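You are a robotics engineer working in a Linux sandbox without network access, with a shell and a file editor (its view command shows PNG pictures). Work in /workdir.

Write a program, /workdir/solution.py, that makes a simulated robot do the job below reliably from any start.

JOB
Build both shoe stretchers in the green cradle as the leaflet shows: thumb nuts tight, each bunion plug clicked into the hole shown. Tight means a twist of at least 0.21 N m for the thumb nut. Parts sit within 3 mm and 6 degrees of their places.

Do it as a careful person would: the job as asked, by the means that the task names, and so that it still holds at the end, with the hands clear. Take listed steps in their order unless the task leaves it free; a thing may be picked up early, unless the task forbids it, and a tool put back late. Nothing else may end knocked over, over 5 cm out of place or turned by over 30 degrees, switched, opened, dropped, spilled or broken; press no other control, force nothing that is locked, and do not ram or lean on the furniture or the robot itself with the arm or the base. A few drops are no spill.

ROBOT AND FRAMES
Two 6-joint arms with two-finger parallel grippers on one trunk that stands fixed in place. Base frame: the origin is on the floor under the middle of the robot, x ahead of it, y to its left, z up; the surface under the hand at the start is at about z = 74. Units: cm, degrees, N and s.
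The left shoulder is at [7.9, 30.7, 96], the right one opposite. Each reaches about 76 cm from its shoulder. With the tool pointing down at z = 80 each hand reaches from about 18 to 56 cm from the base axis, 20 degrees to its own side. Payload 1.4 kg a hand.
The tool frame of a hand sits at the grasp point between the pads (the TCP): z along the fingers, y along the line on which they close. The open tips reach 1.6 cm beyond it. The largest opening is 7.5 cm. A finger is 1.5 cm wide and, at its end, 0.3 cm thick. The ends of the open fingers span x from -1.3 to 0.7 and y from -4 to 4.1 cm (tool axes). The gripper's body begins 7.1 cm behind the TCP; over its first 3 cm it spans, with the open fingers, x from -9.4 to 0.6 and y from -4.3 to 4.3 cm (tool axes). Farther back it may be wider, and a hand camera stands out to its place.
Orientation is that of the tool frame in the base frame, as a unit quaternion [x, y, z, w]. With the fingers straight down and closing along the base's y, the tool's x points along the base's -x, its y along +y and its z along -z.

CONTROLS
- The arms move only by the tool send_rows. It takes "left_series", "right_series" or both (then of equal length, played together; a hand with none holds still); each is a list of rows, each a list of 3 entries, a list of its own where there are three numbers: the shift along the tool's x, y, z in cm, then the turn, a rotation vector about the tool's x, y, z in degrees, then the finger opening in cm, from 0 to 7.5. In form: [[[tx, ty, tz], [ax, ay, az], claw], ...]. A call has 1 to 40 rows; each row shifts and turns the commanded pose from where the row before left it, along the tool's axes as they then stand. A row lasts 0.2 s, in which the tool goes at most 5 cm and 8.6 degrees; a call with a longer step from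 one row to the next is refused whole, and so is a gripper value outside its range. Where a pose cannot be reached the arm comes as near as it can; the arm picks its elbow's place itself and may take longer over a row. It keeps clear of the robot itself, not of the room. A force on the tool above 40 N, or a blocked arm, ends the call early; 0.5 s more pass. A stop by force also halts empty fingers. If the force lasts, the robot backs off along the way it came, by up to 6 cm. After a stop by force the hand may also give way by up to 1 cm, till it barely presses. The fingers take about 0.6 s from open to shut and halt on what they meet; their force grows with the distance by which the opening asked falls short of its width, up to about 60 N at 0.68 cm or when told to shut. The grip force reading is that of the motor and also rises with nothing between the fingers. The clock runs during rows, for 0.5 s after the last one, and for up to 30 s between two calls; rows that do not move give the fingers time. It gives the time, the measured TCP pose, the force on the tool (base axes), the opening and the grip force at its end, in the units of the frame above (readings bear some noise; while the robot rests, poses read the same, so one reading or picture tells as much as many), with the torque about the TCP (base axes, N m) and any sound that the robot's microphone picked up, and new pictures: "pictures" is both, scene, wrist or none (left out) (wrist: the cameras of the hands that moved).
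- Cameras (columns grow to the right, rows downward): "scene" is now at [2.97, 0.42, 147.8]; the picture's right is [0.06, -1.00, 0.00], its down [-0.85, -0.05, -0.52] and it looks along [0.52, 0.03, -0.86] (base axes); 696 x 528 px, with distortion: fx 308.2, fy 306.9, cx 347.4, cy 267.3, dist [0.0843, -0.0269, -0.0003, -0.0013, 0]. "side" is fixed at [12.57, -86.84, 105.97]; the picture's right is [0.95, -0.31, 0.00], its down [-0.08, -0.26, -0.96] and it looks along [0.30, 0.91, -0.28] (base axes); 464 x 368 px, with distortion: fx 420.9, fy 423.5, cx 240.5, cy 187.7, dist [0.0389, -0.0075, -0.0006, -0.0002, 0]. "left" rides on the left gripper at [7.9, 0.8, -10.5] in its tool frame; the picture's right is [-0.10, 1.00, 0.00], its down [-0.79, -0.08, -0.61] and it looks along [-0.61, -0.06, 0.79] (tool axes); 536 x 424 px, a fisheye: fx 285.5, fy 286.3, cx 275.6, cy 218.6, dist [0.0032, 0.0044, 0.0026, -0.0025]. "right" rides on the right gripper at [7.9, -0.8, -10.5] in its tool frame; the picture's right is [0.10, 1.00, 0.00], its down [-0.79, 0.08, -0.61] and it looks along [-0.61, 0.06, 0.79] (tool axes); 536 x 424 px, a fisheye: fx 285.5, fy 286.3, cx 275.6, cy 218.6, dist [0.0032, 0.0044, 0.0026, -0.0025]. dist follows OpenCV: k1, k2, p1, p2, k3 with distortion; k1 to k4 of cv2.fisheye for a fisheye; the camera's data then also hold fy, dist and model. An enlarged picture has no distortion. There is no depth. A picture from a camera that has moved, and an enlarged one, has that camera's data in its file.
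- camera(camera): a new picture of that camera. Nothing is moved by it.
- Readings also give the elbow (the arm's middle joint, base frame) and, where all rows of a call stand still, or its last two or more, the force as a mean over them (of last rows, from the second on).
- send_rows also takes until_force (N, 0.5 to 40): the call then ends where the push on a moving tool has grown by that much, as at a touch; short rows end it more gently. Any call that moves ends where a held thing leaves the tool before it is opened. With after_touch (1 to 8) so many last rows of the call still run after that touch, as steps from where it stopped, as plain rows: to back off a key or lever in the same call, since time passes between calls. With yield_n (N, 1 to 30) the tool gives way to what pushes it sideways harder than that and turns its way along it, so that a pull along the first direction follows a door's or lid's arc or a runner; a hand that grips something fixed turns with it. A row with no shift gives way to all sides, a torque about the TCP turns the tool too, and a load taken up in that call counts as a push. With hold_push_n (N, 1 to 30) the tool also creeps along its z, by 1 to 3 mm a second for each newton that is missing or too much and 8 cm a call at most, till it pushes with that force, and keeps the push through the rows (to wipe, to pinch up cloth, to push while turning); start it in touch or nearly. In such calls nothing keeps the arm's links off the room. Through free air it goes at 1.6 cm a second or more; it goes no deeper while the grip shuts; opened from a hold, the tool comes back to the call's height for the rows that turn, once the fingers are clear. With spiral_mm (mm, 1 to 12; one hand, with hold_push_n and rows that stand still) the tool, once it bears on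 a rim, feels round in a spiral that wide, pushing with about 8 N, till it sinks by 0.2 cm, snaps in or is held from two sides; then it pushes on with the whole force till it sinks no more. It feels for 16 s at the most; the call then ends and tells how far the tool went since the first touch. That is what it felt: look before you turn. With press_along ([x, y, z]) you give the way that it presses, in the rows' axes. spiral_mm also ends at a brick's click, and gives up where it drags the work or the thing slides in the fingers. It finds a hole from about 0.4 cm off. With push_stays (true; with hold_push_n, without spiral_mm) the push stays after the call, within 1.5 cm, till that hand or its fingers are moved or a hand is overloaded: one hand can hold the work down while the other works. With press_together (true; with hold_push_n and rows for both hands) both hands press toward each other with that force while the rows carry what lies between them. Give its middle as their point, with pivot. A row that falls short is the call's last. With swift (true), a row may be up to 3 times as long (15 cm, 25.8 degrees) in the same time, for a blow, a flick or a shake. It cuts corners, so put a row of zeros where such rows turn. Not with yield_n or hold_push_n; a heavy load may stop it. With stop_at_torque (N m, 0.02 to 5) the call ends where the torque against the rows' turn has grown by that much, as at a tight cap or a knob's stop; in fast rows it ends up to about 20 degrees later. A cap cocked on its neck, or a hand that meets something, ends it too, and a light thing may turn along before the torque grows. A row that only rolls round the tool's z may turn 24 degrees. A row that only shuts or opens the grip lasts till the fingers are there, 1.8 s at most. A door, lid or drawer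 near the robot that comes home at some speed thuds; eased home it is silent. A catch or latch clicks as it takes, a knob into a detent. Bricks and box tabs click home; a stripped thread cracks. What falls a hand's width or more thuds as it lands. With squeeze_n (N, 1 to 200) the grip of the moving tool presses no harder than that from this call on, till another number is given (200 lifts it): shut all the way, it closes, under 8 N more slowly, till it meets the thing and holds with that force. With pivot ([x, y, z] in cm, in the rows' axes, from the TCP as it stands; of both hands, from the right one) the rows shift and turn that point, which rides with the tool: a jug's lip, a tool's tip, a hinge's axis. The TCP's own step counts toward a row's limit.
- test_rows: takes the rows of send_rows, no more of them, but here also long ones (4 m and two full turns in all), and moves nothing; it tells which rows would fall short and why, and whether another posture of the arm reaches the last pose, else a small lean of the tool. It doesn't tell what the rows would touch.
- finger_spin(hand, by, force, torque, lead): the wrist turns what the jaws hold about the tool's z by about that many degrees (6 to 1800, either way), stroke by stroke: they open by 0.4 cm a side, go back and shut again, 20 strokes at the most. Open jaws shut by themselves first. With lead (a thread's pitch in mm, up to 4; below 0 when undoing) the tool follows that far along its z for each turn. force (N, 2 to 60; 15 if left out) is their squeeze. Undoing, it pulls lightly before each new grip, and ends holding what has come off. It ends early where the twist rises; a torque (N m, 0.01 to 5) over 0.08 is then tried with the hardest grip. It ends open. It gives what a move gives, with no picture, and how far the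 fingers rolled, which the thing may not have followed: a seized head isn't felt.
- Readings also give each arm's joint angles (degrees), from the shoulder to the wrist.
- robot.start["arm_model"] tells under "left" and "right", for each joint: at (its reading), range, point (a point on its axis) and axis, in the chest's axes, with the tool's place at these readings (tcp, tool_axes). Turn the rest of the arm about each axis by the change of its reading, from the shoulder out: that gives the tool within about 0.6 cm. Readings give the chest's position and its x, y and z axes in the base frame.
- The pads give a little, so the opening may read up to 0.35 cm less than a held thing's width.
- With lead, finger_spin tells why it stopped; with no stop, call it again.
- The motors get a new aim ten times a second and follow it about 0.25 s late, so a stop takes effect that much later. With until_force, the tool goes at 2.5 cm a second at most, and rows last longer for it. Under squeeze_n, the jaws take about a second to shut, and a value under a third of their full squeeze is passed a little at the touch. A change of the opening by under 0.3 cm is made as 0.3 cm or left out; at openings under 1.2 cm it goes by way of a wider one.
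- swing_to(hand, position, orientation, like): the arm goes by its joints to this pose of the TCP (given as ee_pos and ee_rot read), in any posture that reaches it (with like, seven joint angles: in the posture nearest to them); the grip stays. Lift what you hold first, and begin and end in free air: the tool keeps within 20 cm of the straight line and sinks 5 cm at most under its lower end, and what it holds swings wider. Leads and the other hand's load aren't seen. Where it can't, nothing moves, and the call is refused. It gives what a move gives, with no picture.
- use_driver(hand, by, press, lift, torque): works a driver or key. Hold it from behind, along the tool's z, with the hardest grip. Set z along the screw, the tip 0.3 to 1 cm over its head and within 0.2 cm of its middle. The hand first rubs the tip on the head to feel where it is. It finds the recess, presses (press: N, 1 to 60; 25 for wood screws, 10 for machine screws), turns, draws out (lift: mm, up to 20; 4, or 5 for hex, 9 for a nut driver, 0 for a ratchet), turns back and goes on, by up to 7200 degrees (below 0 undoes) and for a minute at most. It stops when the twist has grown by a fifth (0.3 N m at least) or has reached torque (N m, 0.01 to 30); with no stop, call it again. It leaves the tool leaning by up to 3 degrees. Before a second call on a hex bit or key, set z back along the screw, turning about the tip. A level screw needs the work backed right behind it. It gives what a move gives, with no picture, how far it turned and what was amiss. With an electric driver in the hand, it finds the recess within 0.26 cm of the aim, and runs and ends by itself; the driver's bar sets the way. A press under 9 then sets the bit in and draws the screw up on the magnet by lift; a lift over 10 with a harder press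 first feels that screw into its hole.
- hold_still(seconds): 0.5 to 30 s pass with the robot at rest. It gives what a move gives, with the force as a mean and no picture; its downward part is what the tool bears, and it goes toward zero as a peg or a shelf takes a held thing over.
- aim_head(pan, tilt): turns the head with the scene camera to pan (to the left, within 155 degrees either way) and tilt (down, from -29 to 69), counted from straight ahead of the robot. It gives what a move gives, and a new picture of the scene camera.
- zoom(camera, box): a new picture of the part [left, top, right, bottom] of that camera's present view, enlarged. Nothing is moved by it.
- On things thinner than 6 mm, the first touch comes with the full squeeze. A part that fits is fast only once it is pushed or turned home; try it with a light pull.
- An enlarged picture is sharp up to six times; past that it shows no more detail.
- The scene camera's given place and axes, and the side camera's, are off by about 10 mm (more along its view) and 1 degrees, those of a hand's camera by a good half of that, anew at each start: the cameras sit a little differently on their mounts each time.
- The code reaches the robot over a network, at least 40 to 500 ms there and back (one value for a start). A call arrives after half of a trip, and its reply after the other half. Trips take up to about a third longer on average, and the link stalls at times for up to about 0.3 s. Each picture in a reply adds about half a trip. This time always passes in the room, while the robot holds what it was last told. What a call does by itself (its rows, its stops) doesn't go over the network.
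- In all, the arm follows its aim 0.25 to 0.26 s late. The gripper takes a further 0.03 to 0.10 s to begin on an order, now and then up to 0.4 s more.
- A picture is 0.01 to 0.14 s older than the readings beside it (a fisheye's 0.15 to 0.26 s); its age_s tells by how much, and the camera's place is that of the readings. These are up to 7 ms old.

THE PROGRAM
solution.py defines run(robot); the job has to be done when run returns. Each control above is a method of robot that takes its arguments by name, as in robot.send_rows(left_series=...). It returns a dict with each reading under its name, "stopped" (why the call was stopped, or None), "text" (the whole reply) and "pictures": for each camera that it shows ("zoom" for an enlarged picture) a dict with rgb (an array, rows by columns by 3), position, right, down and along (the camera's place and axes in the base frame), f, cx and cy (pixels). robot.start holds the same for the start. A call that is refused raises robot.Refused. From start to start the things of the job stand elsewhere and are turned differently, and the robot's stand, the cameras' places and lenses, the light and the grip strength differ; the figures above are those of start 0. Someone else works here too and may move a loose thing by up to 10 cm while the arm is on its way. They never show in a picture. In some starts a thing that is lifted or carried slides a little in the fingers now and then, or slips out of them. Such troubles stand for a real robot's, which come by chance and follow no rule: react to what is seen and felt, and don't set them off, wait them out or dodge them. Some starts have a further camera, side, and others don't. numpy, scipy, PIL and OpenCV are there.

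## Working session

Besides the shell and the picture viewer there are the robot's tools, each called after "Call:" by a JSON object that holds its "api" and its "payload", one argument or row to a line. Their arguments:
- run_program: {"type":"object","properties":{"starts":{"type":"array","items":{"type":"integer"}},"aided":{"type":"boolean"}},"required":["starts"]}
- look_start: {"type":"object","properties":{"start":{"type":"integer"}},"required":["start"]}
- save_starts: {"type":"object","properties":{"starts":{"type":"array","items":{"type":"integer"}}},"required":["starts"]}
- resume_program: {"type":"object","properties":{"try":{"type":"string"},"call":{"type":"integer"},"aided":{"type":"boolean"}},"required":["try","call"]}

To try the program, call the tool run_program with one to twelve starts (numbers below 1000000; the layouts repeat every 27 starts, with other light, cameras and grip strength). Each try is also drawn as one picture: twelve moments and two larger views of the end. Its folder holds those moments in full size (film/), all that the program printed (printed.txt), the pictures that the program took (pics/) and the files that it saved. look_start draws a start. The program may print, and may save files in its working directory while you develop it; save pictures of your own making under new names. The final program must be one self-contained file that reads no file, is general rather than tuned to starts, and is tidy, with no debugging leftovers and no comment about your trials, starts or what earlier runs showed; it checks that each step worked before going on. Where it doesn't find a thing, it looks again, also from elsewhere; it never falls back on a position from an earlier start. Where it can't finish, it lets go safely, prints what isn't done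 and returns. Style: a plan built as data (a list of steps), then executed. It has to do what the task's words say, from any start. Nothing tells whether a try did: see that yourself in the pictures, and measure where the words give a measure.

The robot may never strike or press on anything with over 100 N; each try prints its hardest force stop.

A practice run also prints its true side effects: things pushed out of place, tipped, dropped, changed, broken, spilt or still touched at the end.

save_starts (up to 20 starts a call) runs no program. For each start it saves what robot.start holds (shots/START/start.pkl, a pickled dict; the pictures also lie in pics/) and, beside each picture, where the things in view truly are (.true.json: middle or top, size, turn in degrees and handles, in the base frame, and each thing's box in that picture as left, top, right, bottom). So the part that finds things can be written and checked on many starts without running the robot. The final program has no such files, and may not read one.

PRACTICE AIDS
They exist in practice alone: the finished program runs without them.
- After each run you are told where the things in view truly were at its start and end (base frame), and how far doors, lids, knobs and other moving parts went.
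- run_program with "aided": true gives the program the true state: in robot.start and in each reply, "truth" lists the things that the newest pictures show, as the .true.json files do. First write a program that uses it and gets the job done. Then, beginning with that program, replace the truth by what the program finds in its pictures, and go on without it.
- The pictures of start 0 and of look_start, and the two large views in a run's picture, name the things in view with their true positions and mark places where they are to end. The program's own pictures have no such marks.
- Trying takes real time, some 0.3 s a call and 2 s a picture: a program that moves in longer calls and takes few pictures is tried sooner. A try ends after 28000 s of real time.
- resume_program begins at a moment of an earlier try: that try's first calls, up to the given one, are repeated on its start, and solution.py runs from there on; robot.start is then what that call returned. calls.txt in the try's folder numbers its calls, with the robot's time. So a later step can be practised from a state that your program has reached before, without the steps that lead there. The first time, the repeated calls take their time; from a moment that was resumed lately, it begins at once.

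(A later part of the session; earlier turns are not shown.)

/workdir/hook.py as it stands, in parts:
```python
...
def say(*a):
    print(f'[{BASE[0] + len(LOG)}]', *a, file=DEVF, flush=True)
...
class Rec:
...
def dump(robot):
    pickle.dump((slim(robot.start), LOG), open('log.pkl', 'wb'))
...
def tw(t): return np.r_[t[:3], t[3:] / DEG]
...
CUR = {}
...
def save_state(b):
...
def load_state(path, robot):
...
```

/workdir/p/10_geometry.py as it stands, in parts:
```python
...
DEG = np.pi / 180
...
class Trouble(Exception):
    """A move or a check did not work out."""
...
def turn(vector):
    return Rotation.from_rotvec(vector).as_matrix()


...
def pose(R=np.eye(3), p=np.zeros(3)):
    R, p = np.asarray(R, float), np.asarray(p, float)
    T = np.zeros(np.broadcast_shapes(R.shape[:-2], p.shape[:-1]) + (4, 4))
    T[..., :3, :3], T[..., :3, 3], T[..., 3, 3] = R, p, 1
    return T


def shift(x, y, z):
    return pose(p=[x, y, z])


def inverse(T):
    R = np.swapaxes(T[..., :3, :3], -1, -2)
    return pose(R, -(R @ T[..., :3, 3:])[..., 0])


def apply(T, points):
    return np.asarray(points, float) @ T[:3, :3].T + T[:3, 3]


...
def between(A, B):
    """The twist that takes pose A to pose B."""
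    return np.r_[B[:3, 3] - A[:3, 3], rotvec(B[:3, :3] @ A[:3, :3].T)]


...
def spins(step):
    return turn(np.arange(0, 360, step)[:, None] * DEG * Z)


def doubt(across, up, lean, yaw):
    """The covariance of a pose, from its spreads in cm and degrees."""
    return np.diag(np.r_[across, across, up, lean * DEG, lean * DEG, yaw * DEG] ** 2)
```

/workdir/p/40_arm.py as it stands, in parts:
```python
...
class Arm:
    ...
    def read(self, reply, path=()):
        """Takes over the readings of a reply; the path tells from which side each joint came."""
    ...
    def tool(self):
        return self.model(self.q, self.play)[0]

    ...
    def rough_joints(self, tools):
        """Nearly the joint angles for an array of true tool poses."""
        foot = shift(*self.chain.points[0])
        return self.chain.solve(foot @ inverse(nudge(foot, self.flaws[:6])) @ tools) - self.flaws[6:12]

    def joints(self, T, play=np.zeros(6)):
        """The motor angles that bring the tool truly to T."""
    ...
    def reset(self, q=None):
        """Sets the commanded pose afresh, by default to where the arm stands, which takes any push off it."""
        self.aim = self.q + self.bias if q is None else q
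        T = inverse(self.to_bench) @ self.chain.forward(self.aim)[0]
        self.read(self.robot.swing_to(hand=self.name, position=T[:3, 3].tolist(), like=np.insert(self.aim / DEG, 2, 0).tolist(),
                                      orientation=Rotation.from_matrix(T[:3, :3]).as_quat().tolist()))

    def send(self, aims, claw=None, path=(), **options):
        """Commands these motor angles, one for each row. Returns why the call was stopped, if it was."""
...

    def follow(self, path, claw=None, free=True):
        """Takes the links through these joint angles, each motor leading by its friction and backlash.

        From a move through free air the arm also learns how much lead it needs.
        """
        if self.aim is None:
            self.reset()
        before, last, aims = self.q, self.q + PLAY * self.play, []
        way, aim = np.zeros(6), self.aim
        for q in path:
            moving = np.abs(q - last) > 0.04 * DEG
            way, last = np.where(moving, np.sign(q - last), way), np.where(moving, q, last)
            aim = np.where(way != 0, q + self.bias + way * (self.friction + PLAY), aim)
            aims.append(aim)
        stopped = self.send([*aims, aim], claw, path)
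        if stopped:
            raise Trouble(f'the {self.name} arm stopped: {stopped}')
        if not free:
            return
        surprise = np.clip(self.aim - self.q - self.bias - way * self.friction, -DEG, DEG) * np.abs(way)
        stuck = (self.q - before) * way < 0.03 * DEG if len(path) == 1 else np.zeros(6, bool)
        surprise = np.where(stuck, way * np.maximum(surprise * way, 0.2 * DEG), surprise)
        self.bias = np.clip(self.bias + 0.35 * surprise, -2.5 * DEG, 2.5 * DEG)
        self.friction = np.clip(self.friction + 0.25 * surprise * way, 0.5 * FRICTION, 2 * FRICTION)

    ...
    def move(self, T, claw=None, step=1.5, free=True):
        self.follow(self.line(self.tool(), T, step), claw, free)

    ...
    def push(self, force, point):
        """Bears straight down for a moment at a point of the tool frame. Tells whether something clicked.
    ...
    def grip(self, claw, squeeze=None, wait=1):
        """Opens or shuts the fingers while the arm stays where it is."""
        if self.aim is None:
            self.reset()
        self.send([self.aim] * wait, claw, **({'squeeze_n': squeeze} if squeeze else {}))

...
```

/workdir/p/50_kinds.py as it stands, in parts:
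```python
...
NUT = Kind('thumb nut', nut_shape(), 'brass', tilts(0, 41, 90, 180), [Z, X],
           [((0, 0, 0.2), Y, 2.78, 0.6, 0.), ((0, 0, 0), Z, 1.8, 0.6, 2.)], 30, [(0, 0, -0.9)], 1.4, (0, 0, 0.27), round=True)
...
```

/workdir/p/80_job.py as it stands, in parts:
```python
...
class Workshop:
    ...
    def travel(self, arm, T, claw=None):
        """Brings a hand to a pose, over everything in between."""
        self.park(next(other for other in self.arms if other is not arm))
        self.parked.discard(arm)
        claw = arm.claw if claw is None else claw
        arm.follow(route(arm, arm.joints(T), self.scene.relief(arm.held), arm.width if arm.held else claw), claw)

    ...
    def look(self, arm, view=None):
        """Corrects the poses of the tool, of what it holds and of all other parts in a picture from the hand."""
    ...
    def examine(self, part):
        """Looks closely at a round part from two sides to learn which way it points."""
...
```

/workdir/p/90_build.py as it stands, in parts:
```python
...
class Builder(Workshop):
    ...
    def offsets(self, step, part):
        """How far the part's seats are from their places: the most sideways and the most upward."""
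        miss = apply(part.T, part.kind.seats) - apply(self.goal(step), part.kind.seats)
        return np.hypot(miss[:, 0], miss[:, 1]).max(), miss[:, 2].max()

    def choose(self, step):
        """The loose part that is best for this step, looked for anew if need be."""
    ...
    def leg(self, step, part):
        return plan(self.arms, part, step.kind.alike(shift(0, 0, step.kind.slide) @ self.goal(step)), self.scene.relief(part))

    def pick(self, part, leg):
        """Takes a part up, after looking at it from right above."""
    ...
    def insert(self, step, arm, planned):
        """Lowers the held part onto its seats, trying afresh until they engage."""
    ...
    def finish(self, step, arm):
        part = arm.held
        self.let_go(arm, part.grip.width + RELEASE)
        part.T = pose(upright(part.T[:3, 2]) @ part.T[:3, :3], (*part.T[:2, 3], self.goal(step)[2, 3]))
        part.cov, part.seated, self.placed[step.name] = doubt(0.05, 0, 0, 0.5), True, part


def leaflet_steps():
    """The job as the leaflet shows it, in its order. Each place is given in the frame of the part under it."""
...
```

```bash
cd /workdir && cut -c1-320 runs/022_start0/dev.txt
```

```text
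[365]   look l corr [0.07 0.02 0.03 0.05 0.08 0.04] b 0.77/278 
[367]   look l corr [ 0.02 -0.01 -0.01  0.   -0.01  0.04] b 0.75/281 
[367] at [ 0.09  0.    0.09  0.02 -0.08  0.5 ]
[368] TEXT finger_spin fingers rolled: 150.0 | strokes: 2
[368] SPIN {'by': 150, 'force': 15, 'torque': 0.32, 'lead': 1.0} [  -0.27    0.23   -0.47    0.13    0.01 -149.91] width 4.18 q6 -40.60894808886103 clock 575.8 [1.4, -2.3, 0.2]
[369]   look l corr [-0.04 -0.03 -0.06  0.12  0.11  0.03] b 0.67/537 
[369] nut (np.float64(0.01818718844171194), np.float64(0.5927547693191633)) tool [-0.23  0.21 -0.44]
[370] stopped finger_spin the arm has no room for the strokes
[370] TEXT finger_spin fingers rolled: 53.0 | strokes: 4 | stopped: the arm has no room for the strokes
[370] SPIN {'by': 720, 'force': 15, 'torque': 0.32, 'lead': 1.0} [  0.32  -0.28  -0.14   1.37  -0.01 -79.33] width 2.68 q6 -117.5226534853946 clock 604.0 [0.4, 1.0, -0.2]
[371]   look l corr [ 0.05  0.03 -0.   -0.16  0.22 -0.03] b 0.67/458 
[371] nut (np.float64(0.0988602187628696), np.float64(0.5360801290309762)) tool [ 0.15 -0.04 -0.59]
[377]   look r corr [-0.03  0.14  0.01  0.22  0.02  0.11] b 0.75/518 
[379]   look r corr [ 0.    0.02 -0.02 -0.04 -0.02 -0.02] b 0.71/537 
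[379] at [ 0.23  0.14  0.25  0.36 -0.58  0.17]
[380] TEXT finger_spin fingers rolled: 150.0 | strokes: 2
[380] SPIN {'by': 150, 'force': 15, 'torque': 0.32, 'lead': 1.0} [  -0.6    -0.11   -0.89    0.16   -0.64 -149.64] width 4.24 q6 79.73888953020511 clock 630.3 [2.6, 2.3, 0.3]
[381]   look r corr [ 0.09 -0.03  0.02 -0.   -0.2   0.02] b 0.72/477 
[381] nut (np.float64(0.04028704212218234), np.float64(0.600517748961729)) tool [-0.28  0.   -0.62]
[382] stopped finger_spin the arm has no room for the strokes
[382] TEXT finger_spin fingers rolled: 3.0 | strokes: 3 | stopped: the arm has no room for the strokes
[382] SPIN {'by': 720, 'force': 15, 'torque': 0.32, 'lead': 1.0} [  0.19   0.1   -0.07   0.92   0.12 -37.83] width 2.68 q6 117.4962173045927 clock 656.1 [3.1, 2.8, 1.1]
[383]   look r corr [ 0.06  0.07  0.03 -0.02 -0.08  0.03] b 0.75/281 
[383] nut (np.float64(0.05147019414817775), np.float64(0.6187797510279225)) tool [-0.03  0.17 -0.65]
[386] END
```

```bash
cd /workdir && cat > e9.py <<'EOF'
def spin(arm, **k):
    r = arm.robot.finger_spin(hand=arm.name, **k); b = arm.tool(); arm.read(r); arm.aim = None; arm.claw = arm.width
    say('SPIN', tw(between(b, arm.tool()))[:5], 'w', arm.width, 'q6', round(arm.q[5] / DEG), 'clock', r['clock'], r[arm.name + '_ft_force'], r[arm.name + '_wrist_torque'])
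    return r
def run(robot):
    robot = Rec(robot)
    try:
        steps = leaflet_steps(); b = load_state('/workdir/runs/020_start0/st/363.pkl', robot)
        for step, arm in zip(steps[8:10], b.arms):
            CUR['step'] = step; nut = b.placed[step.name]; nut.T = shift(0, 0, .6) @ nut.T
            def ring(up):
                tools = pose(spins(5)[::-1] @ np.diag([-1., 1, -1]), nut.T[:3, 3] + up * Z)
                q = arm.rough_joints(tools); k = np.argmin(np.abs(q[:, 5] - arm.side * 105 * DEG))
                return np.roll(tools, -k, 0)[:43]
            b.travel(arm, shift(0, 0, 3) @ ring(1.55)[0], 4.2); b.look(arm)
            for k in range(16):
                arm.move(ring(1.55)[0], step=.5, free=False)
                r = spin(arm, by=200, force=15, torque=.32, lead=1.)
                nut.cov = doubt(.03, .3, 0, 1); b.look(arm); say('nut', np.array(b.offsets(step, nut)), 'tool', arm.tool()[:3, 3] - nut.T[:3, 3])
                if r['stopped']: break
                arm.grip(4.2)
                tools = ring(1.9); i = np.argmin([np.linalg.norm(between(T, arm.tool())[3:]) for T in tools])
                arm.follow([arm.joints(T) for T in tools[i::-1]], free=False)
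            arm.grip(4.5); arm.move(shift(0, 0, 3) @ arm.tool(), free=False)
        save_state(b); say('END')
    except Exception:
        say(traceback.format_exc()); print(traceback.format_exc()[-300:])
    dump(robot)
EOF
./mk e9.py
```

```text
(no output)
```

Call:
{"api": "resume_program", "payload": {
  "try": "020_start0",
  "call": 363
}}

```text
start 0: the program ran to its end; ended at 1153 s after 171 calls; force stops 0; side effects: none; picture: runs/023_start0/film.png
truly, at the start (base frame, cm): stretcher spindle middle [50.0, 23.0, 78.1], turned 0.0 degrees; left beech toe half middle [58.1, 38.9, 76.7], turned 0.0 degrees; right beech toe half middle [58.1, 31.2, 76.7], turned 0.0 degrees; beech heel block middle [37.1, 31.6, 76.3], turned 113.0 degrees; stretcher spindle middle [50.0, -14.0, 78.1], turned 0.0 degrees; left cedar toe half middle [58.1, -22.1, 76.7], turned 0.0 degrees; right cedar toe half middle [58.1, -29.8, 76.7], turned 0.0 degrees; cedar heel block middle [44.9, -28.2, 76.3], turned 180.0 degrees; thumb nut middle [57.6, 47.8, 75.8], turned -92.0 degrees; thumb nut middle [31.5, -32.1, 75.0], turned -165.0 degrees; small bunion plug middle [70.6, 27.5, 75.1], turned -8.0 degrees; small bunion plug middle [37.9, 46.9, 75.7], turned -17.0 degrees; small bunion plug middle [46.7, -40.8, 74.8], turned -131.0 degrees; small bunion plug middle [35.6, -41.0, 74.8], turned -109.0 degrees; large bunion plug middle [41.3, 41.4, 76.0], turned -60.0 degrees; large bunion plug middle [37.2, -34.3, 76.0], turned 93.0 degrees
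truly, at the end (base frame, cm): stretcher spindle middle [48.9, 10.8, 79.5], turned 0.0 degrees; left beech toe half middle [59.1, 13.3, 78.7], turned 0.0 degrees; right beech toe half middle [59.0, 8.2, 78.7], turned 0.0 degrees; beech heel block middle [41.2, 10.7, 79.9], turned 0.0 degrees; stretcher spindle middle [49.0, -1.7, 79.5], turned 0.0 degrees; left cedar toe half middle [59.1, 0.9, 78.7], turned 0.0 degrees; right cedar toe half middle [59.1, -4.2, 78.7], turned 0.0 degrees; cedar heel block middle [41.3, -1.8, 79.9], turned 1.0 degrees; thumb nut middle [41.1, -1.7, 82.2], turned 106.0 degrees; thumb nut middle [41.0, 10.8, 82.2], turned 173.0 degrees; small bunion plug middle [70.6, 27.5, 75.1], turned -8.0 degrees; small bunion plug middle [37.9, 47.0, 75.7], turned -17.0 degrees; small bunion plug middle [46.7, -40.8, 74.8], turned -131.0 degrees; small bunion plug middle [35.6, -41.0, 74.8], turned -109.0 degrees; large bunion plug middle [41.3, 41.4, 76.0], turned -60.0 degrees; large bunion plug middle [37.2, -34.3, 76.0], turned 93.0 degrees
```

```bash
cd /workdir && grep -v "  look" runs/023_start0/dev.txt | cut -c1-220 | sed 's/TEXT finger_spin fingers//' | awk '{printf "%s ", $0} /nut|END|Error/{print ""}'
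```

```text
[367]  rolled: 200.0 | strokes: 2 [367] SPIN [-0.17  0.18 -0.47 -0.85  0.29] w 4.21 q6 -83 clock 576.5 [0.7, 0.0, 0.5] [-0.07, 0.01, 0.03] [368] nut [0.08 0.52] tool [-0.05  0.11  1.17] 
[374]  rolled: 200.0 | strokes: 2 [374] SPIN [ 0.18  0.46 -0.26  0.23  0.42] w 4.21 q6 -84 clock 599.0 [0.9, -1.2, 0.0] [-0.01, 0.06, 0.09] [375] nut [0.08 0.4 ] tool [0.11 0.29 1.19] 
[381]  rolled: 200.0 | strokes: 2 [381] SPIN [ 0.37  0.56 -0.33  0.6   2.16] w 4.25 q6 -84 clock 620.9 [1.8, -1.9, 1.9] [-0.03, 0.1, 0.05] [382] nut [0.07 0.35] tool [0.37 0.28 1.03] 
[388]  rolled: 200.0 | strokes: 2 [388] SPIN [ 0.08  0.48 -0.52 -0.41  2.12] w 4.19 q6 -84 clock 643.0 [1.9, -1.3, -1.0] [-0.03, 0.09, 0.02] [389] nut [0.07 0.3 ] tool [0.31 0.3  1.22] 
[395]  rolled: 200.0 | strokes: 2 [395] SPIN [-0.26  0.36 -0.74 -0.48  0.77] w 4.25 q6 -84 clock 665.0 [1.2, -1.7, 0.6] [-0.08, 0.11, 0.03] [396] nut [0.08 0.26] tool [0.01 0.2  0.96] 
[402]  rolled: 200.0 | strokes: 2 [402] SPIN [ 0.62  0.47 -0.21  0.04  2.18] w 4.29 q6 -85 clock 687.1 [2.5, -2.2, 2.3] [0.01, 0.11, 0.09] [403] nut [0.07 0.22] tool [0.58 0.26 1.31] 
[409]  rolled: 200.0 | strokes: 2 [409] SPIN [-0.02  0.4  -0.6  -0.83  0.47] w 4.24 q6 -83 clock 709.6 [0.4, -1.8, 0.4] [-0.05, 0.14, 0.06] [410] nut [0.09 0.18] tool [0.23 0.26 1.13] 
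[416]  rolled: 200.0 | strokes: 2 [416] SPIN [-0.15  0.39 -0.67  0.64  0.48] w 4.24 q6 -85 clock 731.6 [1.1, -3.0, 0.9] [-0.02, 0.08, 0.0] [417] nut [0.08 0.13] tool [-0.09  0.33  1.01] 
[423]  rolled: 200.0 | strokes: 2 [423] SPIN [ 0.06  0.58 -0.52  1.01  1.6 ] w 4.19 q6 -85 clock 753.6 [2.0, -1.5, 1.4] [0.02, 0.12, 0.03] [424] nut [0.09 0.09] tool [0.12 0.42 1.12] 
[430]  rolled: 200.0 | strokes: 2 [430] SPIN [ 0.17  0.22 -0.07  0.9  -0.17] w 4.24 q6 -83 clock 775.7 [2.6, -2.9, 1.4] [-0.06, 0.12, 0.03] [431] nut [0.1  0.04] tool [0.08 0.2  1.43] 
[437]  rolled: 200.0 | strokes: 2 [437] SPIN [ 0.12  0.34 -0.33 -0.75  0.38] w 4.24 q6 -83 clock 797.5 [0.5, -0.6, 0.4] [-0.01, 0.04, 0.06] [438] nut [ 0.09 -0.01] tool [0.28 0.26 1.46] 
[444] stopped finger_spin the grip shut on nothing [444]  rolled: 62.0 | strokes: 2 | stopped: the grip shut on nothing [444] SPIN [ 1.97  0.05  0.24  1.62 -1.61] w 0.0 q6 9 clock 834.4 [-0.5, 0.3, 0.6] [0.0, 0.0, -0.02] [445] nut [ 0.03 -0.1 ] tool [2.16 0.07 1.97] 
[453]  rolled: 200.0 | strokes: 2 [453] SPIN [-0.52 -0.33 -0.66 -2.61  1.5 ] w 4.18 q6 84 clock 861.5 [1.3, 0.7, 0.4] [-0.08, -0.01, 0.06] [454] nut [0.05 0.56] tool [-0.33 -0.24  1.1 ] 
[460]  rolled: 200.0 | strokes: 2 [460] SPIN [-0.52 -0.16 -0.58  0.18  1.46] w 4.24 q6 84 clock 883.3 [1.0, 0.7, 1.5] [-0.03, -0.05, 0.04] [461] nut [0.06 0.52] tool [-0.46 -0.27  1.01] 
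[467]  rolled: 200.0 | strokes: 2 [467] SPIN [-0.59  0.   -0.37 -1.43  0.05] w 4.28 q6 85 clock 905.0 [4.8, 2.5, 0.2] [-0.06, 0.0, 0.02] [468] nut [0.04 0.44] tool [-0.28 -0.08  1.2 ] 
[474]  rolled: 200.0 | strokes: 2 [474] SPIN [-0.54 -0.08 -0.63  0.42  1.67] w 4.22 q6 84 clock 927.0 [1.5, 1.1, 0.8] [0.01, -0.02, 0.04] [475] nut [0.04 0.38] tool [-0.58 -0.22  0.93] 
[481]  rolled: 200.0 | strokes: 2 [481] SPIN [-0.52 -0.28 -0.45  0.37  1.6 ] w 4.22 q6 84 clock 948.7 [2.4, 1.6, 0.5] [-0.06, 0.04, 0.02] [482] nut [0.05 0.34] tool [-0.59 -0.4   0.97] 
[488]  rolled: 200.0 | strokes: 2 [488] SPIN [-0.35 -0.04 -0.3  -0.57  0.23] w 4.18 q6 85 clock 970.5 [3.0, 0.9, 1.5] [0.03, 0.06, 0.07] [489] nut [0.03 0.29] tool [-0.23 -0.09  1.43] 
[495]  rolled: 200.0 | strokes: 2 [495] SPIN [-0.36  0.16 -0.05 -1.34  0.6 ] w 4.24 q6 84 clock 992.2 [3.9, 2.2, -0.2] [0.02, -0.06, 0.05] [496] nut [0.03 0.22] tool [-0.24  0.06  1.53] 
[502]  rolled: 200.0 | strokes: 2 [502] SPIN [-0.47  0.12 -0.11 -1.87  0.67] w 4.27 q6 85 clock 1014.0 [4.1, 1.7, -0.1] [-0.08, 0.0, 0.05] [503] nut [0.02 0.17] tool [-0.26 -0.07  1.25] 
[509]  rolled: 200.0 | strokes: 2 [509] SPIN [-0.31 -0.05 -0.   -2.07 -0.62] w 4.22 q6 84 clock 1036.0 [-0.3, 0.7, 0.6] [-0.05, -0.04, 0.03] [510] nut [0.02 0.12] tool [-0.14 -0.02  1.6 ] 
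[516]  rolled: 200.0 | strokes: 2 [516] SPIN [-0.66 -0.07 -0.66 -0.64  1.39] w 4.22 q6 84 clock 1058.2 [2.1, 1.4, 1.8] [-0.08, -0.01, 0.04] [517] nut [0.04 0.1 ] tool [-0.46 -0.18  1.02] 
[523]  rolled: 200.0 | strokes: 2 [523] SPIN [-0.56  0.39 -0.17 -1.59  0.24] w 4.25 q6 85 clock 1080.5 [4.4, 2.3, 0.6] [-0.05, 0.02, 0.06] [524] nut [0.02 0.02] tool [-0.45  0.37  1.36] 
[530] stopped finger_spin the force on the tool changed by as much as was asked; the commanded pose is now the measured one [530] TEXT finger_spin stopped: the force on the tool changed by as much as was asked; the commanded pose is now the measured one | fingers rolled: 69.0 | strokes: 2 [530] SPIN [0.51 0.4  2.71 0.81 0.17] w 7.49 q6 -1 clock 1148.3 [-4.1, -3.3, -1.6] [0.01, -0.01, -0.04] [531] nut [ 0.04 -0.01] tool [0.55 0.5  4.33] 
[534] END 
```

```bash
cd /workdir && python3 - <<'EOF'
s=open('p/40_arm.py').read()
s=s.replace('''    def follow(self, path, claw=None, free=True):
        """Takes the links through these joint angles, each motor leading by its friction and backlash.

        From a move through free air the arm also learns how much lead it needs.
        """''','''    def follow(self, path, claw=None, free=True, torque=None):
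        """Takes the links through these joint angles, each motor leading by its friction and backlash.

        From a move through free air the arm also learns how much lead it needs. Given a torque, it
        stops where it meets that much, and tells whether it did.
        """''')
s=s.replace('''        stopped = self.send([*aims, aim], claw, path)
        if stopped:
            raise Trouble(f'the {self.name} arm stopped: {stopped}')
        if not free:
            return
''','''        stopped = self.send([*aims, aim], claw, path, **({'stop_at_torque': torque} if torque else {}))
        if stopped and not (torque and 'torque' in stopped):
            raise Trouble(f'the {self.name} arm stopped: {stopped}')
        if not free:
            return bool(stopped)
''')
open('p/40_arm.py','w').write(s)
EOF
cat > e9.py <<'EOF'
def run(robot):
    robot = Rec(robot)
    try:
        steps = leaflet_steps(); b = load_state('/workdir/runs/020_start0/st/363.pkl', robot)
        for step, arm in zip(steps[8:10], b.arms):
            CUR['step'] = step; nut = b.placed[step.name]; nut.T = shift(0, 0, .6) @ nut.T
            rd = lambda: (arm.reply[arm.name + '_ft_force'], arm.reply[arm.name + '_wrist_torque'][2], round(arm.q[5] / DEG, 1), arm.width, arm.reply['clock'])
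            def ring(up):
                tools = pose(spins(6)[::-1] @ np.diag([-1., 1, -1]), nut.T[:3, 3] + up * Z)
                q = arm.rough_joints(tools); k = np.argmin(np.abs(q[:, 5] - arm.side * 105 * DEG))
                return np.roll(tools, -k, 0)[:35]
            b.travel(arm, shift(0, 0, 3) @ ring(1.3)[0], 4.); b.look(arm)
            for k in range(16):
                arm.move(ring(1.3)[0], step=.5, free=False)
                arm.grip(0, 10, 3)
                met = arm.follow([arm.joints(T) for T in ring(1.1)], free=False, torque=.12)
                say('stroke', met, *rd())
                if met:
                    for tq in (.3, .3) if arm.side < 0 else (.3, .3, .45, .6, .8, 1., 1.3):
                        arm.grip(0, 60, 3); T = arm.tool(); c = shift(*nut.T[:3, 3]); q6 = arm.q[5]
                        met = arm.follow([arm.joints(c @ pose(turn(-a * DEG * Z)) @ inverse(c) @ T) for a in np.arange(1, 39) * .6], free=False, torque=tq)
                        say('tighten', tq, met, round((arm.q[5] - q6) / DEG, 1), *rd())
                arm.grip(4.)
                nut.cov = doubt(.03, .3, 0, 1); b.look(arm); say('nut', np.array(b.offsets(step, nut)), 'tool', arm.tool()[:3, 3] - nut.T[:3, 3])
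                if met: break
                tools = ring(1.7); i = np.argmin([np.linalg.norm(between(T, arm.tool())[3:]) for T in tools])
                arm.follow([arm.joints(T) for T in tools[i::-1]], free=False)
            arm.move(shift(0, 0, 3) @ arm.tool(), free=False)
        save_state(b); say('END')
    except Exception:
        say(traceback.format_exc()); print(traceback.format_exc()[-300:])
    dump(robot)
EOF
./mk e9.py
```

```text
(no output)
```

Call:
{"api": "resume_program", "payload": {
  "try": "020_start0",
  "call": 363
}}

```text
start 0: the program ran to its end; ended at 822 s after 71 calls; force stops 0; side effects: none; picture: runs/024_start0/film.png
truly, at the start (base frame, cm): stretcher spindle middle [50.0, 23.0, 78.1], turned 0.0 degrees; left beech toe half middle [58.1, 38.9, 76.7], turned 0.0 degrees; right beech toe half middle [58.1, 31.2, 76.7], turned 0.0 degrees; beech heel block middle [37.1, 31.6, 76.3], turned 113.0 degrees; stretcher spindle middle [50.0, -14.0, 78.1], turned 0.0 degrees; left cedar toe half middle [58.1, -22.1, 76.7], turned 0.0 degrees; right cedar toe half middle [58.1, -29.8, 76.7], turned 0.0 degrees; cedar heel block middle [44.9, -28.2, 76.3], turned 180.0 degrees; thumb nut middle [57.6, 47.8, 75.8], turned -92.0 degrees; thumb nut middle [31.5, -32.1, 75.0], turned -165.0 degrees; small bunion plug middle [70.6, 27.5, 75.1], turned -8.0 degrees; small bunion plug middle [37.9, 46.9, 75.7], turned -17.0 degrees; small bunion plug middle [46.7, -40.8, 74.8], turned -131.0 degrees; small bunion plug middle [35.6, -41.0, 74.8], turned -109.0 degrees; large bunion plug middle [41.3, 41.4, 76.0], turned -60.0 degrees; large bunion plug middle [37.2, -34.3, 76.0], turned 93.0 degrees
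truly, at the end (base frame, cm): stretcher spindle middle [48.9, 10.8, 79.5], turned 0.0 degrees; left beech toe half middle [59.1, 13.3, 78.7], turned 0.0 degrees; right beech toe half middle [59.1, 8.2, 78.7], turned 0.0 degrees; beech heel block middle [41.2, 10.7, 79.9], turned 0.0 degrees; stretcher spindle middle [48.9, -1.6, 79.5], turned 0.0 degrees; left cedar toe half middle [59.1, 0.9, 78.7], turned 0.0 degrees; right cedar toe half middle [59.1, -4.2, 78.7], turned 0.0 degrees; cedar heel block middle [41.2, -1.6, 79.9], turned 0.0 degrees; thumb nut middle [41.0, -1.6, 82.8], turned 109.0 degrees; thumb nut middle [41.0, 10.8, 82.2], turned 170.0 degrees; small bunion plug middle [70.6, 27.5, 75.1], turned -8.0 degrees; small bunion plug middle [37.9, 46.9, 75.7], turned -17.0 degrees; small bunion plug middle [46.7, -40.8, 74.8], turned -131.0 degrees; small bunion plug middle [35.6, -41.0, 74.8], turned -109.0 degrees; large bunion plug middle [41.3, 41.4, 76.0], turned -60.0 degrees; large bunion plug middle [37.2, -34.3, 76.0], turned 93.0 degrees
ts(T) for T in ring(1.1)], free=False, torque=.12)
  File "solution.py", line 689, in follow
    raise Trouble(f'the {self.name} arm stopped: {stopped}')
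<run_path>.Trouble: the left arm stopped: stopped in row 19 (left hand): the held thing left the tool; the commanded pose is now the measured one
```

```bash
cd /workdir && grep -v "  look" runs/024_start0/dev.txt | grep -v "TEXT send_rows stopped: [^|]*$" | cut -c1-200 | awk '{printf "%s ", $0} /nut|END|Error|tighten/{print ""}'
```

```text
[368] stroke False [4.3, -2.6, 0.6] 0.08 -83.7 2.75 581.8 [370] nut [0.05 0.52] tool [ 0.01 -0.01  1.19] 
[374] stroke False [5.1, -4.1, 0.8] 0.08 -83.8 2.69 603.2 [376] nut [0.08 0.46] tool [ 0.01 -0.    1.22] 
[380] stroke False [7.5, -4.7, -1.8] 0.05 -83.5 2.71 624.7 [382] nut [0.08 0.42] tool [ 0.01 -0.    1.11] 
[386] stroke False [4.7, -3.7, -0.7] 0.08 -83.6 2.74 647.5 [388] nut [0.09 0.35] tool [0.02 0.01 1.12] 
[392] stroke False [4.4, -2.7, -2.1] 0.06 -83.9 2.76 669.2 [394] nut [0.1  0.28] tool [0.04 0.07 1.02] 
[398] stroke False [6.9, -4.5, -0.8] 0.03 -84.0 2.69 691.8 [400] nut [0.1  0.23] tool [ 0.   -0.03  1.05] 
[404] stroke False [4.7, -2.7, 0.3] 0.09 -83.8 2.69 714.7 [406] nut [0.08 0.16] tool [0.05 0.04 1.15] 
[410] stroke False [4.3, -4.1, -1.3] 0.04 -84.2 2.73 737.9 [412] nut [0.09 0.11] tool [-0.01 -0.04  1.03] 
[416] stroke False [4.7, -3.8, 0.2] 0.06 -83.9 2.76 758.4 [418] nut [0.1  0.04] tool [0.06 0.03 1.09] 
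[422] stroke False [4.2, -2.3, 1.2] 0.08 -83.9 2.69 780.5 [424] nut [ 0.08 -0.01] tool [ 0.01 -0.01  1.1 ] 
[428] stroke False [4.8, -2.9, 1.7] 0.16 -83.3 2.75 803.6 [430] nut [ 0.08 -0.07] tool [ 0.1  -0.06  1.45] 
[434] stopped send_rows stopped in row 19 (left hand): the held thing left the tool; the commanded pose is now the measured one [434] Traceback (most recent call last):   File "solution.py", line 1782, in run     met = arm.follow([arm.joints(T) for T in ring(1.1)], free=False, torque=.12)   File "solution.py", line 689, in follow     raise Trouble(f'the {self.name} arm stopped: {stopped}') <run_path>.Trouble: the left arm stopped: stopped in row 19 (left hand): the held thing left the tool; the commanded pose is now the measured one  
```

```bash
cd /workdir && sed -i 's/arm.grip(0, 10, 3)/arm.grip(0, 25, 3)/; s/torque=.12)/torque=.1)/; s/(.3, .3) if arm.side < 0/(.3, .3) if arm.side > 0/; s/ring(1.3)/ring(1.15)/g; s/ring(1.1)/ring(.95)/; s/say(.stroke., met, \*rd())/say("stroke", met, *rd()); met = met or rd()[1] > .15/' e9.py && ./mk e9.py
```

```text
(no output)
```

Call:
{"api": "resume_program", "payload": {
  "try": "020_start0",
  "call": 363
}}

```text
start 0: the program ran to its end; ended at 939 s after 99 calls; force stops 0; side effects: beech nut is still touched; picture: runs/025_start0/film.png
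truly, at the start (base frame, cm): stretcher spindle middle [50.0, 23.0, 78.1], turned 0.0 degrees; left beech toe half middle [58.1, 38.9, 76.7], turned 0.0 degrees; right beech toe half middle [58.1, 31.2, 76.7], turned 0.0 degrees; beech heel block middle [37.1, 31.6, 76.3], turned 113.0 degrees; stretcher spindle middle [50.0, -14.0, 78.1], turned 0.0 degrees; left cedar toe half middle [58.1, -22.1, 76.7], turned 0.0 degrees; right cedar toe half middle [58.1, -29.8, 76.7], turned 0.0 degrees; cedar heel block middle [44.9, -28.2, 76.3], turned 180.0 degrees; thumb nut middle [57.6, 47.8, 75.8], turned -92.0 degrees; thumb nut middle [31.5, -32.1, 75.0], turned -165.0 degrees; small bunion plug middle [70.6, 27.5, 75.1], turned -8.0 degrees; small bunion plug middle [37.9, 46.9, 75.7], turned -17.0 degrees; small bunion plug middle [46.7, -40.8, 74.8], turned -131.0 degrees; small bunion plug middle [35.6, -41.0, 74.8], turned -109.0 degrees; large bunion plug middle [41.3, 41.4, 76.0], turned -60.0 degrees; large bunion plug middle [37.2, -34.3, 76.0], turned 93.0 degrees
truly, at the end (base frame, cm): stretcher spindle middle [49.1, 10.7, 79.5], turned 0.0 degrees; left beech toe half middle [59.2, 13.2, 78.7], turned -1.0 degrees; right beech toe half middle [59.2, 8.1, 78.7], turned -1.0 degrees; beech heel block middle [41.3, 10.7, 79.9], turned -1.0 degrees; stretcher spindle middle [49.0, -1.6, 79.5], turned 0.0 degrees; left cedar toe half middle [59.1, 0.9, 78.7], turned 0.0 degrees; right cedar toe half middle [59.1, -4.2, 78.7], turned 0.0 degrees; cedar heel block middle [41.2, -1.6, 79.9], turned 0.0 degrees; thumb nut middle [41.1, -1.6, 82.6], turned -173.0 degrees; thumb nut middle [41.2, 10.8, 82.2], turned 169.0 degrees; small bunion plug middle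 [70.6, 27.5, 75.1], turned -8.0 degrees; small bunion plug middle [37.9, 46.9, 75.7], turned -17.0 degrees; small bunion plug middle [46.7, -40.8, 74.8], turned -131.0 degrees; small bunion plug middle [35.6, -41.0, 74.8], turned -109.0 degrees; large bunion plug middle [41.3, 41.4, 76.0], turned -60.0 degrees; large bunion plug middle [37.2, -34.3, 76.0], turned 93.0 degrees
r a in np.arange(1, 39) * .6], free=False, torque=tq)
                      ~~~~~~~~~~^^^^^^^^^^^^^^^^^^^^^^^^^^^^^^^^^^^^^^^^^^^^^^^
  File "solution.py", line 640, in joints
    raise Trouble(f'the {self.name} arm does not reach that far')
<run_path>.Trouble: the right arm does not reach that far
```

```bash
cd /workdir && grep -v "  look" runs/025_start0/dev.txt | grep -v "TEXT send_rows stopped: [^|]*$" | sed 's/; the commanded pose.*//' | cut -c1-200 | awk '{printf "%s ", $0} /nut|END|Error|tighten/{print ""}' | sed -n '1p;10,40p'
```

```text
[368] stroke False [4.4, -2.1, 0.5] 0.08 -83.1 2.73 582.6 [370] nut [0.08 0.56] tool [0.05 0.01 1.03] 
[422] stroke False [3.4, -3.2, 1.2] 0.11 -83.8 2.73 787.7 [424] nut [ 0.1 -0. ] tool [ 0.07 -0.1   1.12] 
[428] stopped send_rows stopped in row 23 (left hand): the torque grew by the amount asked [428] stroke True [-0.2, 0.7, 0.6] -0.08 -13.8 2.67 808.9 [431] stopped send_rows stopped in row 23 (left hand): the torque grew by the amount asked [431] tighten 0.3 True -9.6 [0.0, -0.3, -0.8] -0.05 -23.4 2.63 820.8 
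[434] stopped send_rows stopped in row 8 (left hand): the torque grew by the amount asked [434] tighten 0.3 True -0.8 [-0.5, 0.1, 0.3] 0.0 -24.3 2.63 825.7 
[437] nut [ 0.03 -0.08] tool [ 0.05 -0.04  1.19] 
[444] stroke False [3.6, 3.1, -0.4] 0.08 88.3 2.68 860.4 [446] nut [0.05 0.54] tool [-0.07  0.12  0.91] 
[450] stroke False [3.6, 2.5, -0.1] 0.05 89.0 2.69 886.9 [452] nut [0.06 0.49] tool [ 0.02 -0.06  0.9 ] 
[456] stopped send_rows stopped in row 33 (right hand): the torque grew by the amount asked [456] stroke True [-6.0, -4.0, -2.2] -0.05 70.0 2.73 909.6 [459] tighten 0.3 False 22.3 [5.1, 3.1, 0.0] 0.1 92.3 2.69 924.1 
[461] tighten 0.3 False 23.0 [3.2, 2.2, 0.8] 0.07 115.3 2.69 937.4 
[462] Traceback (most recent call last):   File "solution.py", line 1787, in run     met = arm.follow([arm.joints(c @ pose(turn(-a * DEG * Z)) @ inverse(c) @ T) for a in np.arange(1, 39) * .6], free=False, torque=tq)                       ~~~~~~~~~~^^^^^^^^^^^^^^^^^^^^^^^^^^^^^^^^^^^^^^^^^^^^^^^   File "solution.py", line 640, in joints     raise Trouble(f'the {self.name} arm does not reach that far') <run_path>.Trouble: the right arm does not reach that far  
```

```bash
cd /workdir && cat > e9.py <<'EOF'
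def run(robot):
    robot = Rec(robot)
    try:
        steps = leaflet_steps(); b = load_state('/workdir/runs/020_start0/st/363.pkl', robot); BASE[0] = 428
        step, arm = steps[8], b.arms[0]; arm.read(robot.start); arm.aim = None; arm.claw = 0
        CUR['step'] = step; nut = b.placed[step.name]
        rd = lambda: (arm.reply[arm.name + '_ft_force'], arm.reply[arm.name + '_wrist_torque'][2], round(arm.q[5] / DEG, 1), arm.width, arm.reply['clock'])
        arm.grip(0, 60, 3); c = shift(*arm.tool()[:3, 3]); T0 = arm.tool()
        for lead in [2.3] * 8 + [3.3] * 3 + [4.5] * 3 + [6] * 3 + [8] * 3:
            a = between(T0, arm.tool())[5] - lead * DEG
            q = arm.joints(c @ pose(turn(a * Z)) @ inverse(c) @ T0)
            arm.follow([q] * 3, free=False); say('lead', lead, *rd())
        arm.reset(); say('unloaded', *rd())
        arm.grip(4.); arm.move(shift(0, 0, 3) @ arm.tool(), free=False)
    except Exception:
        say(traceback.format_exc()); print(traceback.format_exc()[-300:])
    dump(robot)
EOF
./mk e9.py; sed -n '425,430p' runs/025_start0/calls.txt | cut -c1-150; head -3 runs/025_start0/calls.txt | cut -c1-200
```

```text
425 797.0 s send_rows
426 798.2 s send_rows
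427 800.0 s send_rows
428 808.9 s send_rows
429 809.6 s swing_to
430 811.0 s send_rows
1 0.9 s swing_to
2 3.9 s send_rows
3 4.7 s swing_to
```

Call:
{"api": "resume_program", "payload": {
  "try": "025_start0",
  "call": 428
}}

```text
start 0: the program ran to its end; ended at 843 s after 25 calls; force stops 0; side effects: none; picture: runs/026_start0/film.png
truly, at the start (base frame, cm): stretcher spindle middle [50.0, 23.0, 78.1], turned 0.0 degrees; left beech toe half middle [58.1, 38.9, 76.7], turned 0.0 degrees; right beech toe half middle [58.1, 31.2, 76.7], turned 0.0 degrees; beech heel block middle [37.1, 31.6, 76.3], turned 113.0 degrees; stretcher spindle middle [50.0, -14.0, 78.1], turned 0.0 degrees; left cedar toe half middle [58.1, -22.1, 76.7], turned 0.0 degrees; right cedar toe half middle [58.1, -29.8, 76.7], turned 0.0 degrees; cedar heel block middle [44.9, -28.2, 76.3], turned 180.0 degrees; thumb nut middle [57.6, 47.8, 75.8], turned -92.0 degrees; thumb nut middle [31.5, -32.1, 75.0], turned -165.0 degrees; small bunion plug middle [70.6, 27.5, 75.1], turned -8.0 degrees; small bunion plug middle [37.9, 46.9, 75.7], turned -17.0 degrees; small bunion plug middle [46.7, -40.8, 74.8], turned -131.0 degrees; small bunion plug middle [35.6, -41.0, 74.8], turned -109.0 degrees; large bunion plug middle [41.3, 41.4, 76.0], turned -60.0 degrees; large bunion plug middle [37.2, -34.3, 76.0], turned 93.0 degrees
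truly, at the end (base frame, cm): stretcher spindle middle [49.1, 10.7, 79.5], turned 0.0 degrees; left beech toe half middle [59.2, 13.2, 78.7], turned -1.0 degrees; right beech toe half middle [59.2, 8.1, 78.7], turned -1.0 degrees; beech heel block middle [41.3, 10.7, 79.9], turned -1.0 degrees; stretcher spindle middle [48.9, -1.6, 79.5], turned 0.0 degrees; left cedar toe half middle [59.1, 0.9, 78.7], turned 0.0 degrees; right cedar toe half middle [59.1, -4.2, 78.7], turned 0.0 degrees; cedar heel block middle [41.2, -1.7, 79.9], turned 0.0 degrees; thumb nut middle [41.0, -1.6, 82.8], turned 109.0 degrees; thumb nut middle [41.2, 10.8, 82.2], turned 151.0 degrees; small bunion plug middle [70.6, 27.5, 75.1], turned -8.0 degrees; small bunion plug middle [37.9, 46.9, 75.7], turned -17.0 degrees; small bunion plug middle [46.7, -40.8, 74.8], turned -131.0 degrees; small bunion plug middle [35.6, -41.0, 74.8], turned -109.0 degrees; large bunion plug middle [41.3, 41.4, 76.0], turned -60.0 degrees; large bunion plug middle [37.2, -34.3, 76.0], turned 93.0 degrees
```

```bash
cd /workdir && cut -c1-200 runs/026_start0/dev.txt
```

```text
[431] lead 2.3 [1.5, 0.9, -1.3] 0.15 -15.2 2.63 812.5
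[432] lead 2.3 [-3.0, 2.8, -2.5] 0.16 -16.3 2.63 813.9
[433] lead 2.3 [-5.0, 4.0, 0.8] 0.21 -17.3 2.63 815.3
[434] lead 2.3 [4.4, -2.5, -1.2] 0.18 -18.2 2.63 816.7
[435] lead 2.3 [3.7, -2.1, -0.5] 0.24 -18.7 2.63 818.1
[436] lead 2.3 [3.3, -1.1, -0.3] 0.24 -19.4 2.63 819.6
[437] lead 2.3 [5.7, -2.8, 0.1] 0.23 -20.1 2.63 821.0
[438] lead 2.3 [4.0, -0.7, -1.3] 0.28 -20.7 2.63 822.4
[439] lead 3.3 [1.9, 0.2, -2.0] 0.3 -21.8 2.63 823.8
[440] lead 3.3 [3.8, -2.6, 0.1] 0.32 -22.8 2.63 825.2
[441] lead 3.3 [4.6, -1.6, -1.8] 0.35 -23.9 2.63 826.6
[442] lead 4.5 [4.2, -2.1, -0.1] 0.32 -25.7 2.63 828.0
[443] lead 4.5 [3.8, -2.8, -0.8] 0.4 -27.4 2.63 829.4
[444] lead 4.5 [2.5, -0.9, -0.5] 0.41 -28.9 2.63 830.9
[445] lead 6 [5.0, -1.9, 0.1] 0.46 -31.1 2.63 832.3
[446] lead 6 [5.1, -2.1, -0.9] 0.5 -33.3 2.63 833.7
[447] lead 6 [3.6, -2.2, -1.4] 0.56 -35.4 2.64 835.1
[448] lead 8 [4.4, -2.4, -0.8] 0.6 -39.0 2.64 836.5
[449] lead 8 [3.9, -2.5, -0.5] 0.61 -42.1 2.64 837.9
[450] lead 8 [3.4, -1.4, -1.2] 0.7 -45.2 2.66 839.3
[451] unloaded [-5.2, 3.6, -0.4] -0.04 -44.9 2.66 840.1
```

```bash
cd /workdir && cat > e10.py <<'EOF'
def run(robot):
    robot = Rec(robot)
    try:
        steps = leaflet_steps(); b = load_state('/workdir/runs/020_start0/st/363.pkl', robot)
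        for p in b.placed.values():
            if p.kind is NUT: p.T = shift(0, 0, .6) @ p.T
        for step in (steps[14], steps[10], steps[12]):
            CUR['step'] = step; say('=====', step.name)
            part = b.choose(step); b.examine(part); leg = b.leg(step, part); b.pick(part, leg); arm = leg.arm
            b.insert(step, arm, leg.goal); b.look(arm); save_state(b)
            for f in (8, 12, 16, 20, 25):
                c = arm.push(f, apply(part.in_hand, (0, 0, 0))); b.look(arm); say('NOTE', f, c, np.array(b.offsets(step, part)), tw(between(part.grasp, part.in_hand)))
                if c: break
            b.finish(step, arm)
        say('END')
    except Exception:
        say(traceback.format_exc()); print(traceback.format_exc()[-300:])
    dump(robot)
EOF
./mk e10.py
```

```text
(no output)
```

Call:
{"api": "resume_program", "payload": {
  "try": "020_start0",
  "call": 363
}}

```text
start 0: the program ran to its end; ended at 698 s after 86 calls; force stops 0; side effects: cedar plug is still touched; picture: runs/027_start0/film.png
truly, at the start (base frame, cm): stretcher spindle middle [50.0, 23.0, 78.1], turned 0.0 degrees; left beech toe half middle [58.1, 38.9, 76.7], turned 0.0 degrees; right beech toe half middle [58.1, 31.2, 76.7], turned 0.0 degrees; beech heel block middle [37.1, 31.6, 76.3], turned 113.0 degrees; stretcher spindle middle [50.0, -14.0, 78.1], turned 0.0 degrees; left cedar toe half middle [58.1, -22.1, 76.7], turned 0.0 degrees; right cedar toe half middle [58.1, -29.8, 76.7], turned 0.0 degrees; cedar heel block middle [44.9, -28.2, 76.3], turned 180.0 degrees; thumb nut middle [57.6, 47.8, 75.8], turned -92.0 degrees; thumb nut middle [31.5, -32.1, 75.0], turned -165.0 degrees; small bunion plug middle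 [70.6, 27.5, 75.1], turned -8.0 degrees; small bunion plug middle [37.9, 46.9, 75.7], turned -17.0 degrees; small bunion plug middle [46.7, -40.8, 74.8], turned -131.0 degrees; small bunion plug middle [35.6, -41.0, 74.8], turned -109.0 degrees; large bunion plug middle [41.3, 41.4, 76.0], turned -60.0 degrees; large bunion plug middle [37.2, -34.3, 76.0], turned 93.0 degrees
truly, at the end (base frame, cm): stretcher spindle middle [49.0, 10.7, 79.5], turned 0.0 degrees; left beech toe half middle [59.1, 13.3, 78.7], turned -1.0 degrees; right beech toe half middle [59.0, 8.2, 78.7], turned 0.0 degrees; beech heel block middle [41.2, 10.7, 79.9], turned 0.0 degrees; stretcher spindle middle [48.9, -1.6, 79.5], turned 0.0 degrees; left cedar toe half middle [59.1, 0.9, 78.7], turned 0.0 degrees; right cedar toe half middle [59.1, -4.2, 78.7], turned 0.0 degrees; cedar heel block middle [41.2, -1.7, 79.9], turned 0.0 degrees; thumb nut middle [41.0, -1.6, 82.8], turned 109.0 degrees; thumb nut middle [41.1, 10.7, 82.8], turned 177.0 degrees; small bunion plug middle [70.6, 27.5, 75.1], turned -8.0 degrees; small bunion plug middle [37.9, 46.9, 75.7], turned -17.0 degrees; small bunion plug middle [46.4, -40.6, 79.2], turned 140.0 degrees; small bunion plug middle [35.6, -41.0, 74.8], turned -109.0 degrees; large bunion plug middle [59.3, 12.9, 79.9], turned -162.0 degrees; large bunion plug middle [37.2, -34.3, 76.0], turned 93.0 degrees
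oute(arm, arm.joints(T), self.scene.relief(arm.held), arm.width if arm.held else claw), claw)
                          ~~~~~~~~~~^^^
  File "solution.py", line 640, in joints
    raise Trouble(f'the {self.name} arm does not reach that far')
<run_path>.Trouble: the right arm does not reach that far
```

```bash
cd /workdir && ./sm 027_start0 170;  grep -hA1 SINK runs/027_start0/dev.txt | grep -o "miss.*"; tail -5 runs/027_start0/dev.txt | cut -c1-200
```

```text
[363] ===== large bunion plug in the left beech toe half
[369] examined large bunion p [-9.19 36.86  1.18] tilt   0.5 yaw  145.8 m 0.57 n 189
[369] pick large bunion p [-9.19 36.86  1.18] tilt   0.5 yaw  145.8 m 0.57 n 189 left final price 2.6 lean 35 35 mid [0.  0.  0.8]
s9 s4 [397]   SINK 1.52 -> None [-0.15  0.04 -0.88  0.57  0.79 -0.23] [-3.3, 1.2, 2.9]
s4 s8 [416]   SINK 1.58 -> None [-0.24 -0.04 -0.86  0.    0.86  0.09] [-1.9, 0.8, 2.8]
[418]   PUSH 4 -> False [ 0.11 -0.06 -0.02 -0.05 -0.01  0.02] [-0.3, -0.8, 3.0]
[420]   PUSH 8 -> False [-0.02 -0.   -0.03 -0.04  0.05  0.08] [-5.7, 2.4, 2.5]
[421] NOTE 8 False [0.05 0.43] [ 0.02 -0.01  0.01 -0.01 -0.03  0.01]
[422]   PUSH 12 -> False [ 0.01 -0.01  0.    0.02  0.03  0.01] [-6.8, 2.9, 2.8]
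[423] NOTE 12 False [0.04 0.43] [ 0.01 -0.02  0.02 -0.01 -0.07  0.  ]
[424]   PUSH 16 -> False [-0.01 -0.   -0.02 -0.02 -0.    0.03] [-4.8, 2.2, 3.0]
[425] NOTE 16 False [0.05 0.43] [ 0.02 -0.01  0.02 -0.   -0.08 -0.  ]
[426]   PUSH 20 -> False [ 0.03 -0.04 -0.01 -0.14 -0.08  0.16] [-2.8, 2.2, 2.6]
[427] NOTE 20 False [0.05 0.42] [ 0.02 -0.01  0.01  0.01 -0.02 -0.01]
[428]   PUSH 25 -> False [ 0.05 -0.03  0.01  0.   -0.02  0.07] [-7.5, 3.8, 3.2]
[429] NOTE 25 False [0.03 0.42] [ 0.02 -0.01  0.02 -0.01 -0.03  0.  ]
[432] let go large bunion p [8.82 8.36 5.07] tilt   2.2 yaw    4.8 m 0.80 n 46 [0.02 0.09]
[432] ===== small bunion plug in the left beech toe half
[439] examined small bunion p [ -3.84 -45.26  -0.02] tilt  90.1 yaw -131.0 m 0.58 n 206
[439] pick small bunion p [ -3.84 -45.26  -0.02] tilt  90.1 yaw -131.0 m 0.58 n 206 right STAGE [-13.21 -16.42   0.8 ] price 13.5 lean 0 0 mid [0.  0.  0.8]
    raise Trouble(f'the {self.name} arm does not reach that far')
<run_path>.Trouble: the right arm does not reach that far
miss [-0.74  0.13  0.56 -0.13 -3.43  0.  ]
miss [-0.12  0.05  0.45  0.47  0.2  -0.  ]
                          ~~~~~~~~~~^^^
  File "solution.py", line 640, in joints
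    raise Trouble(f'the {self.name} arm does not reach that far')
<run_path>.Trouble: the right arm does not reach that far
```

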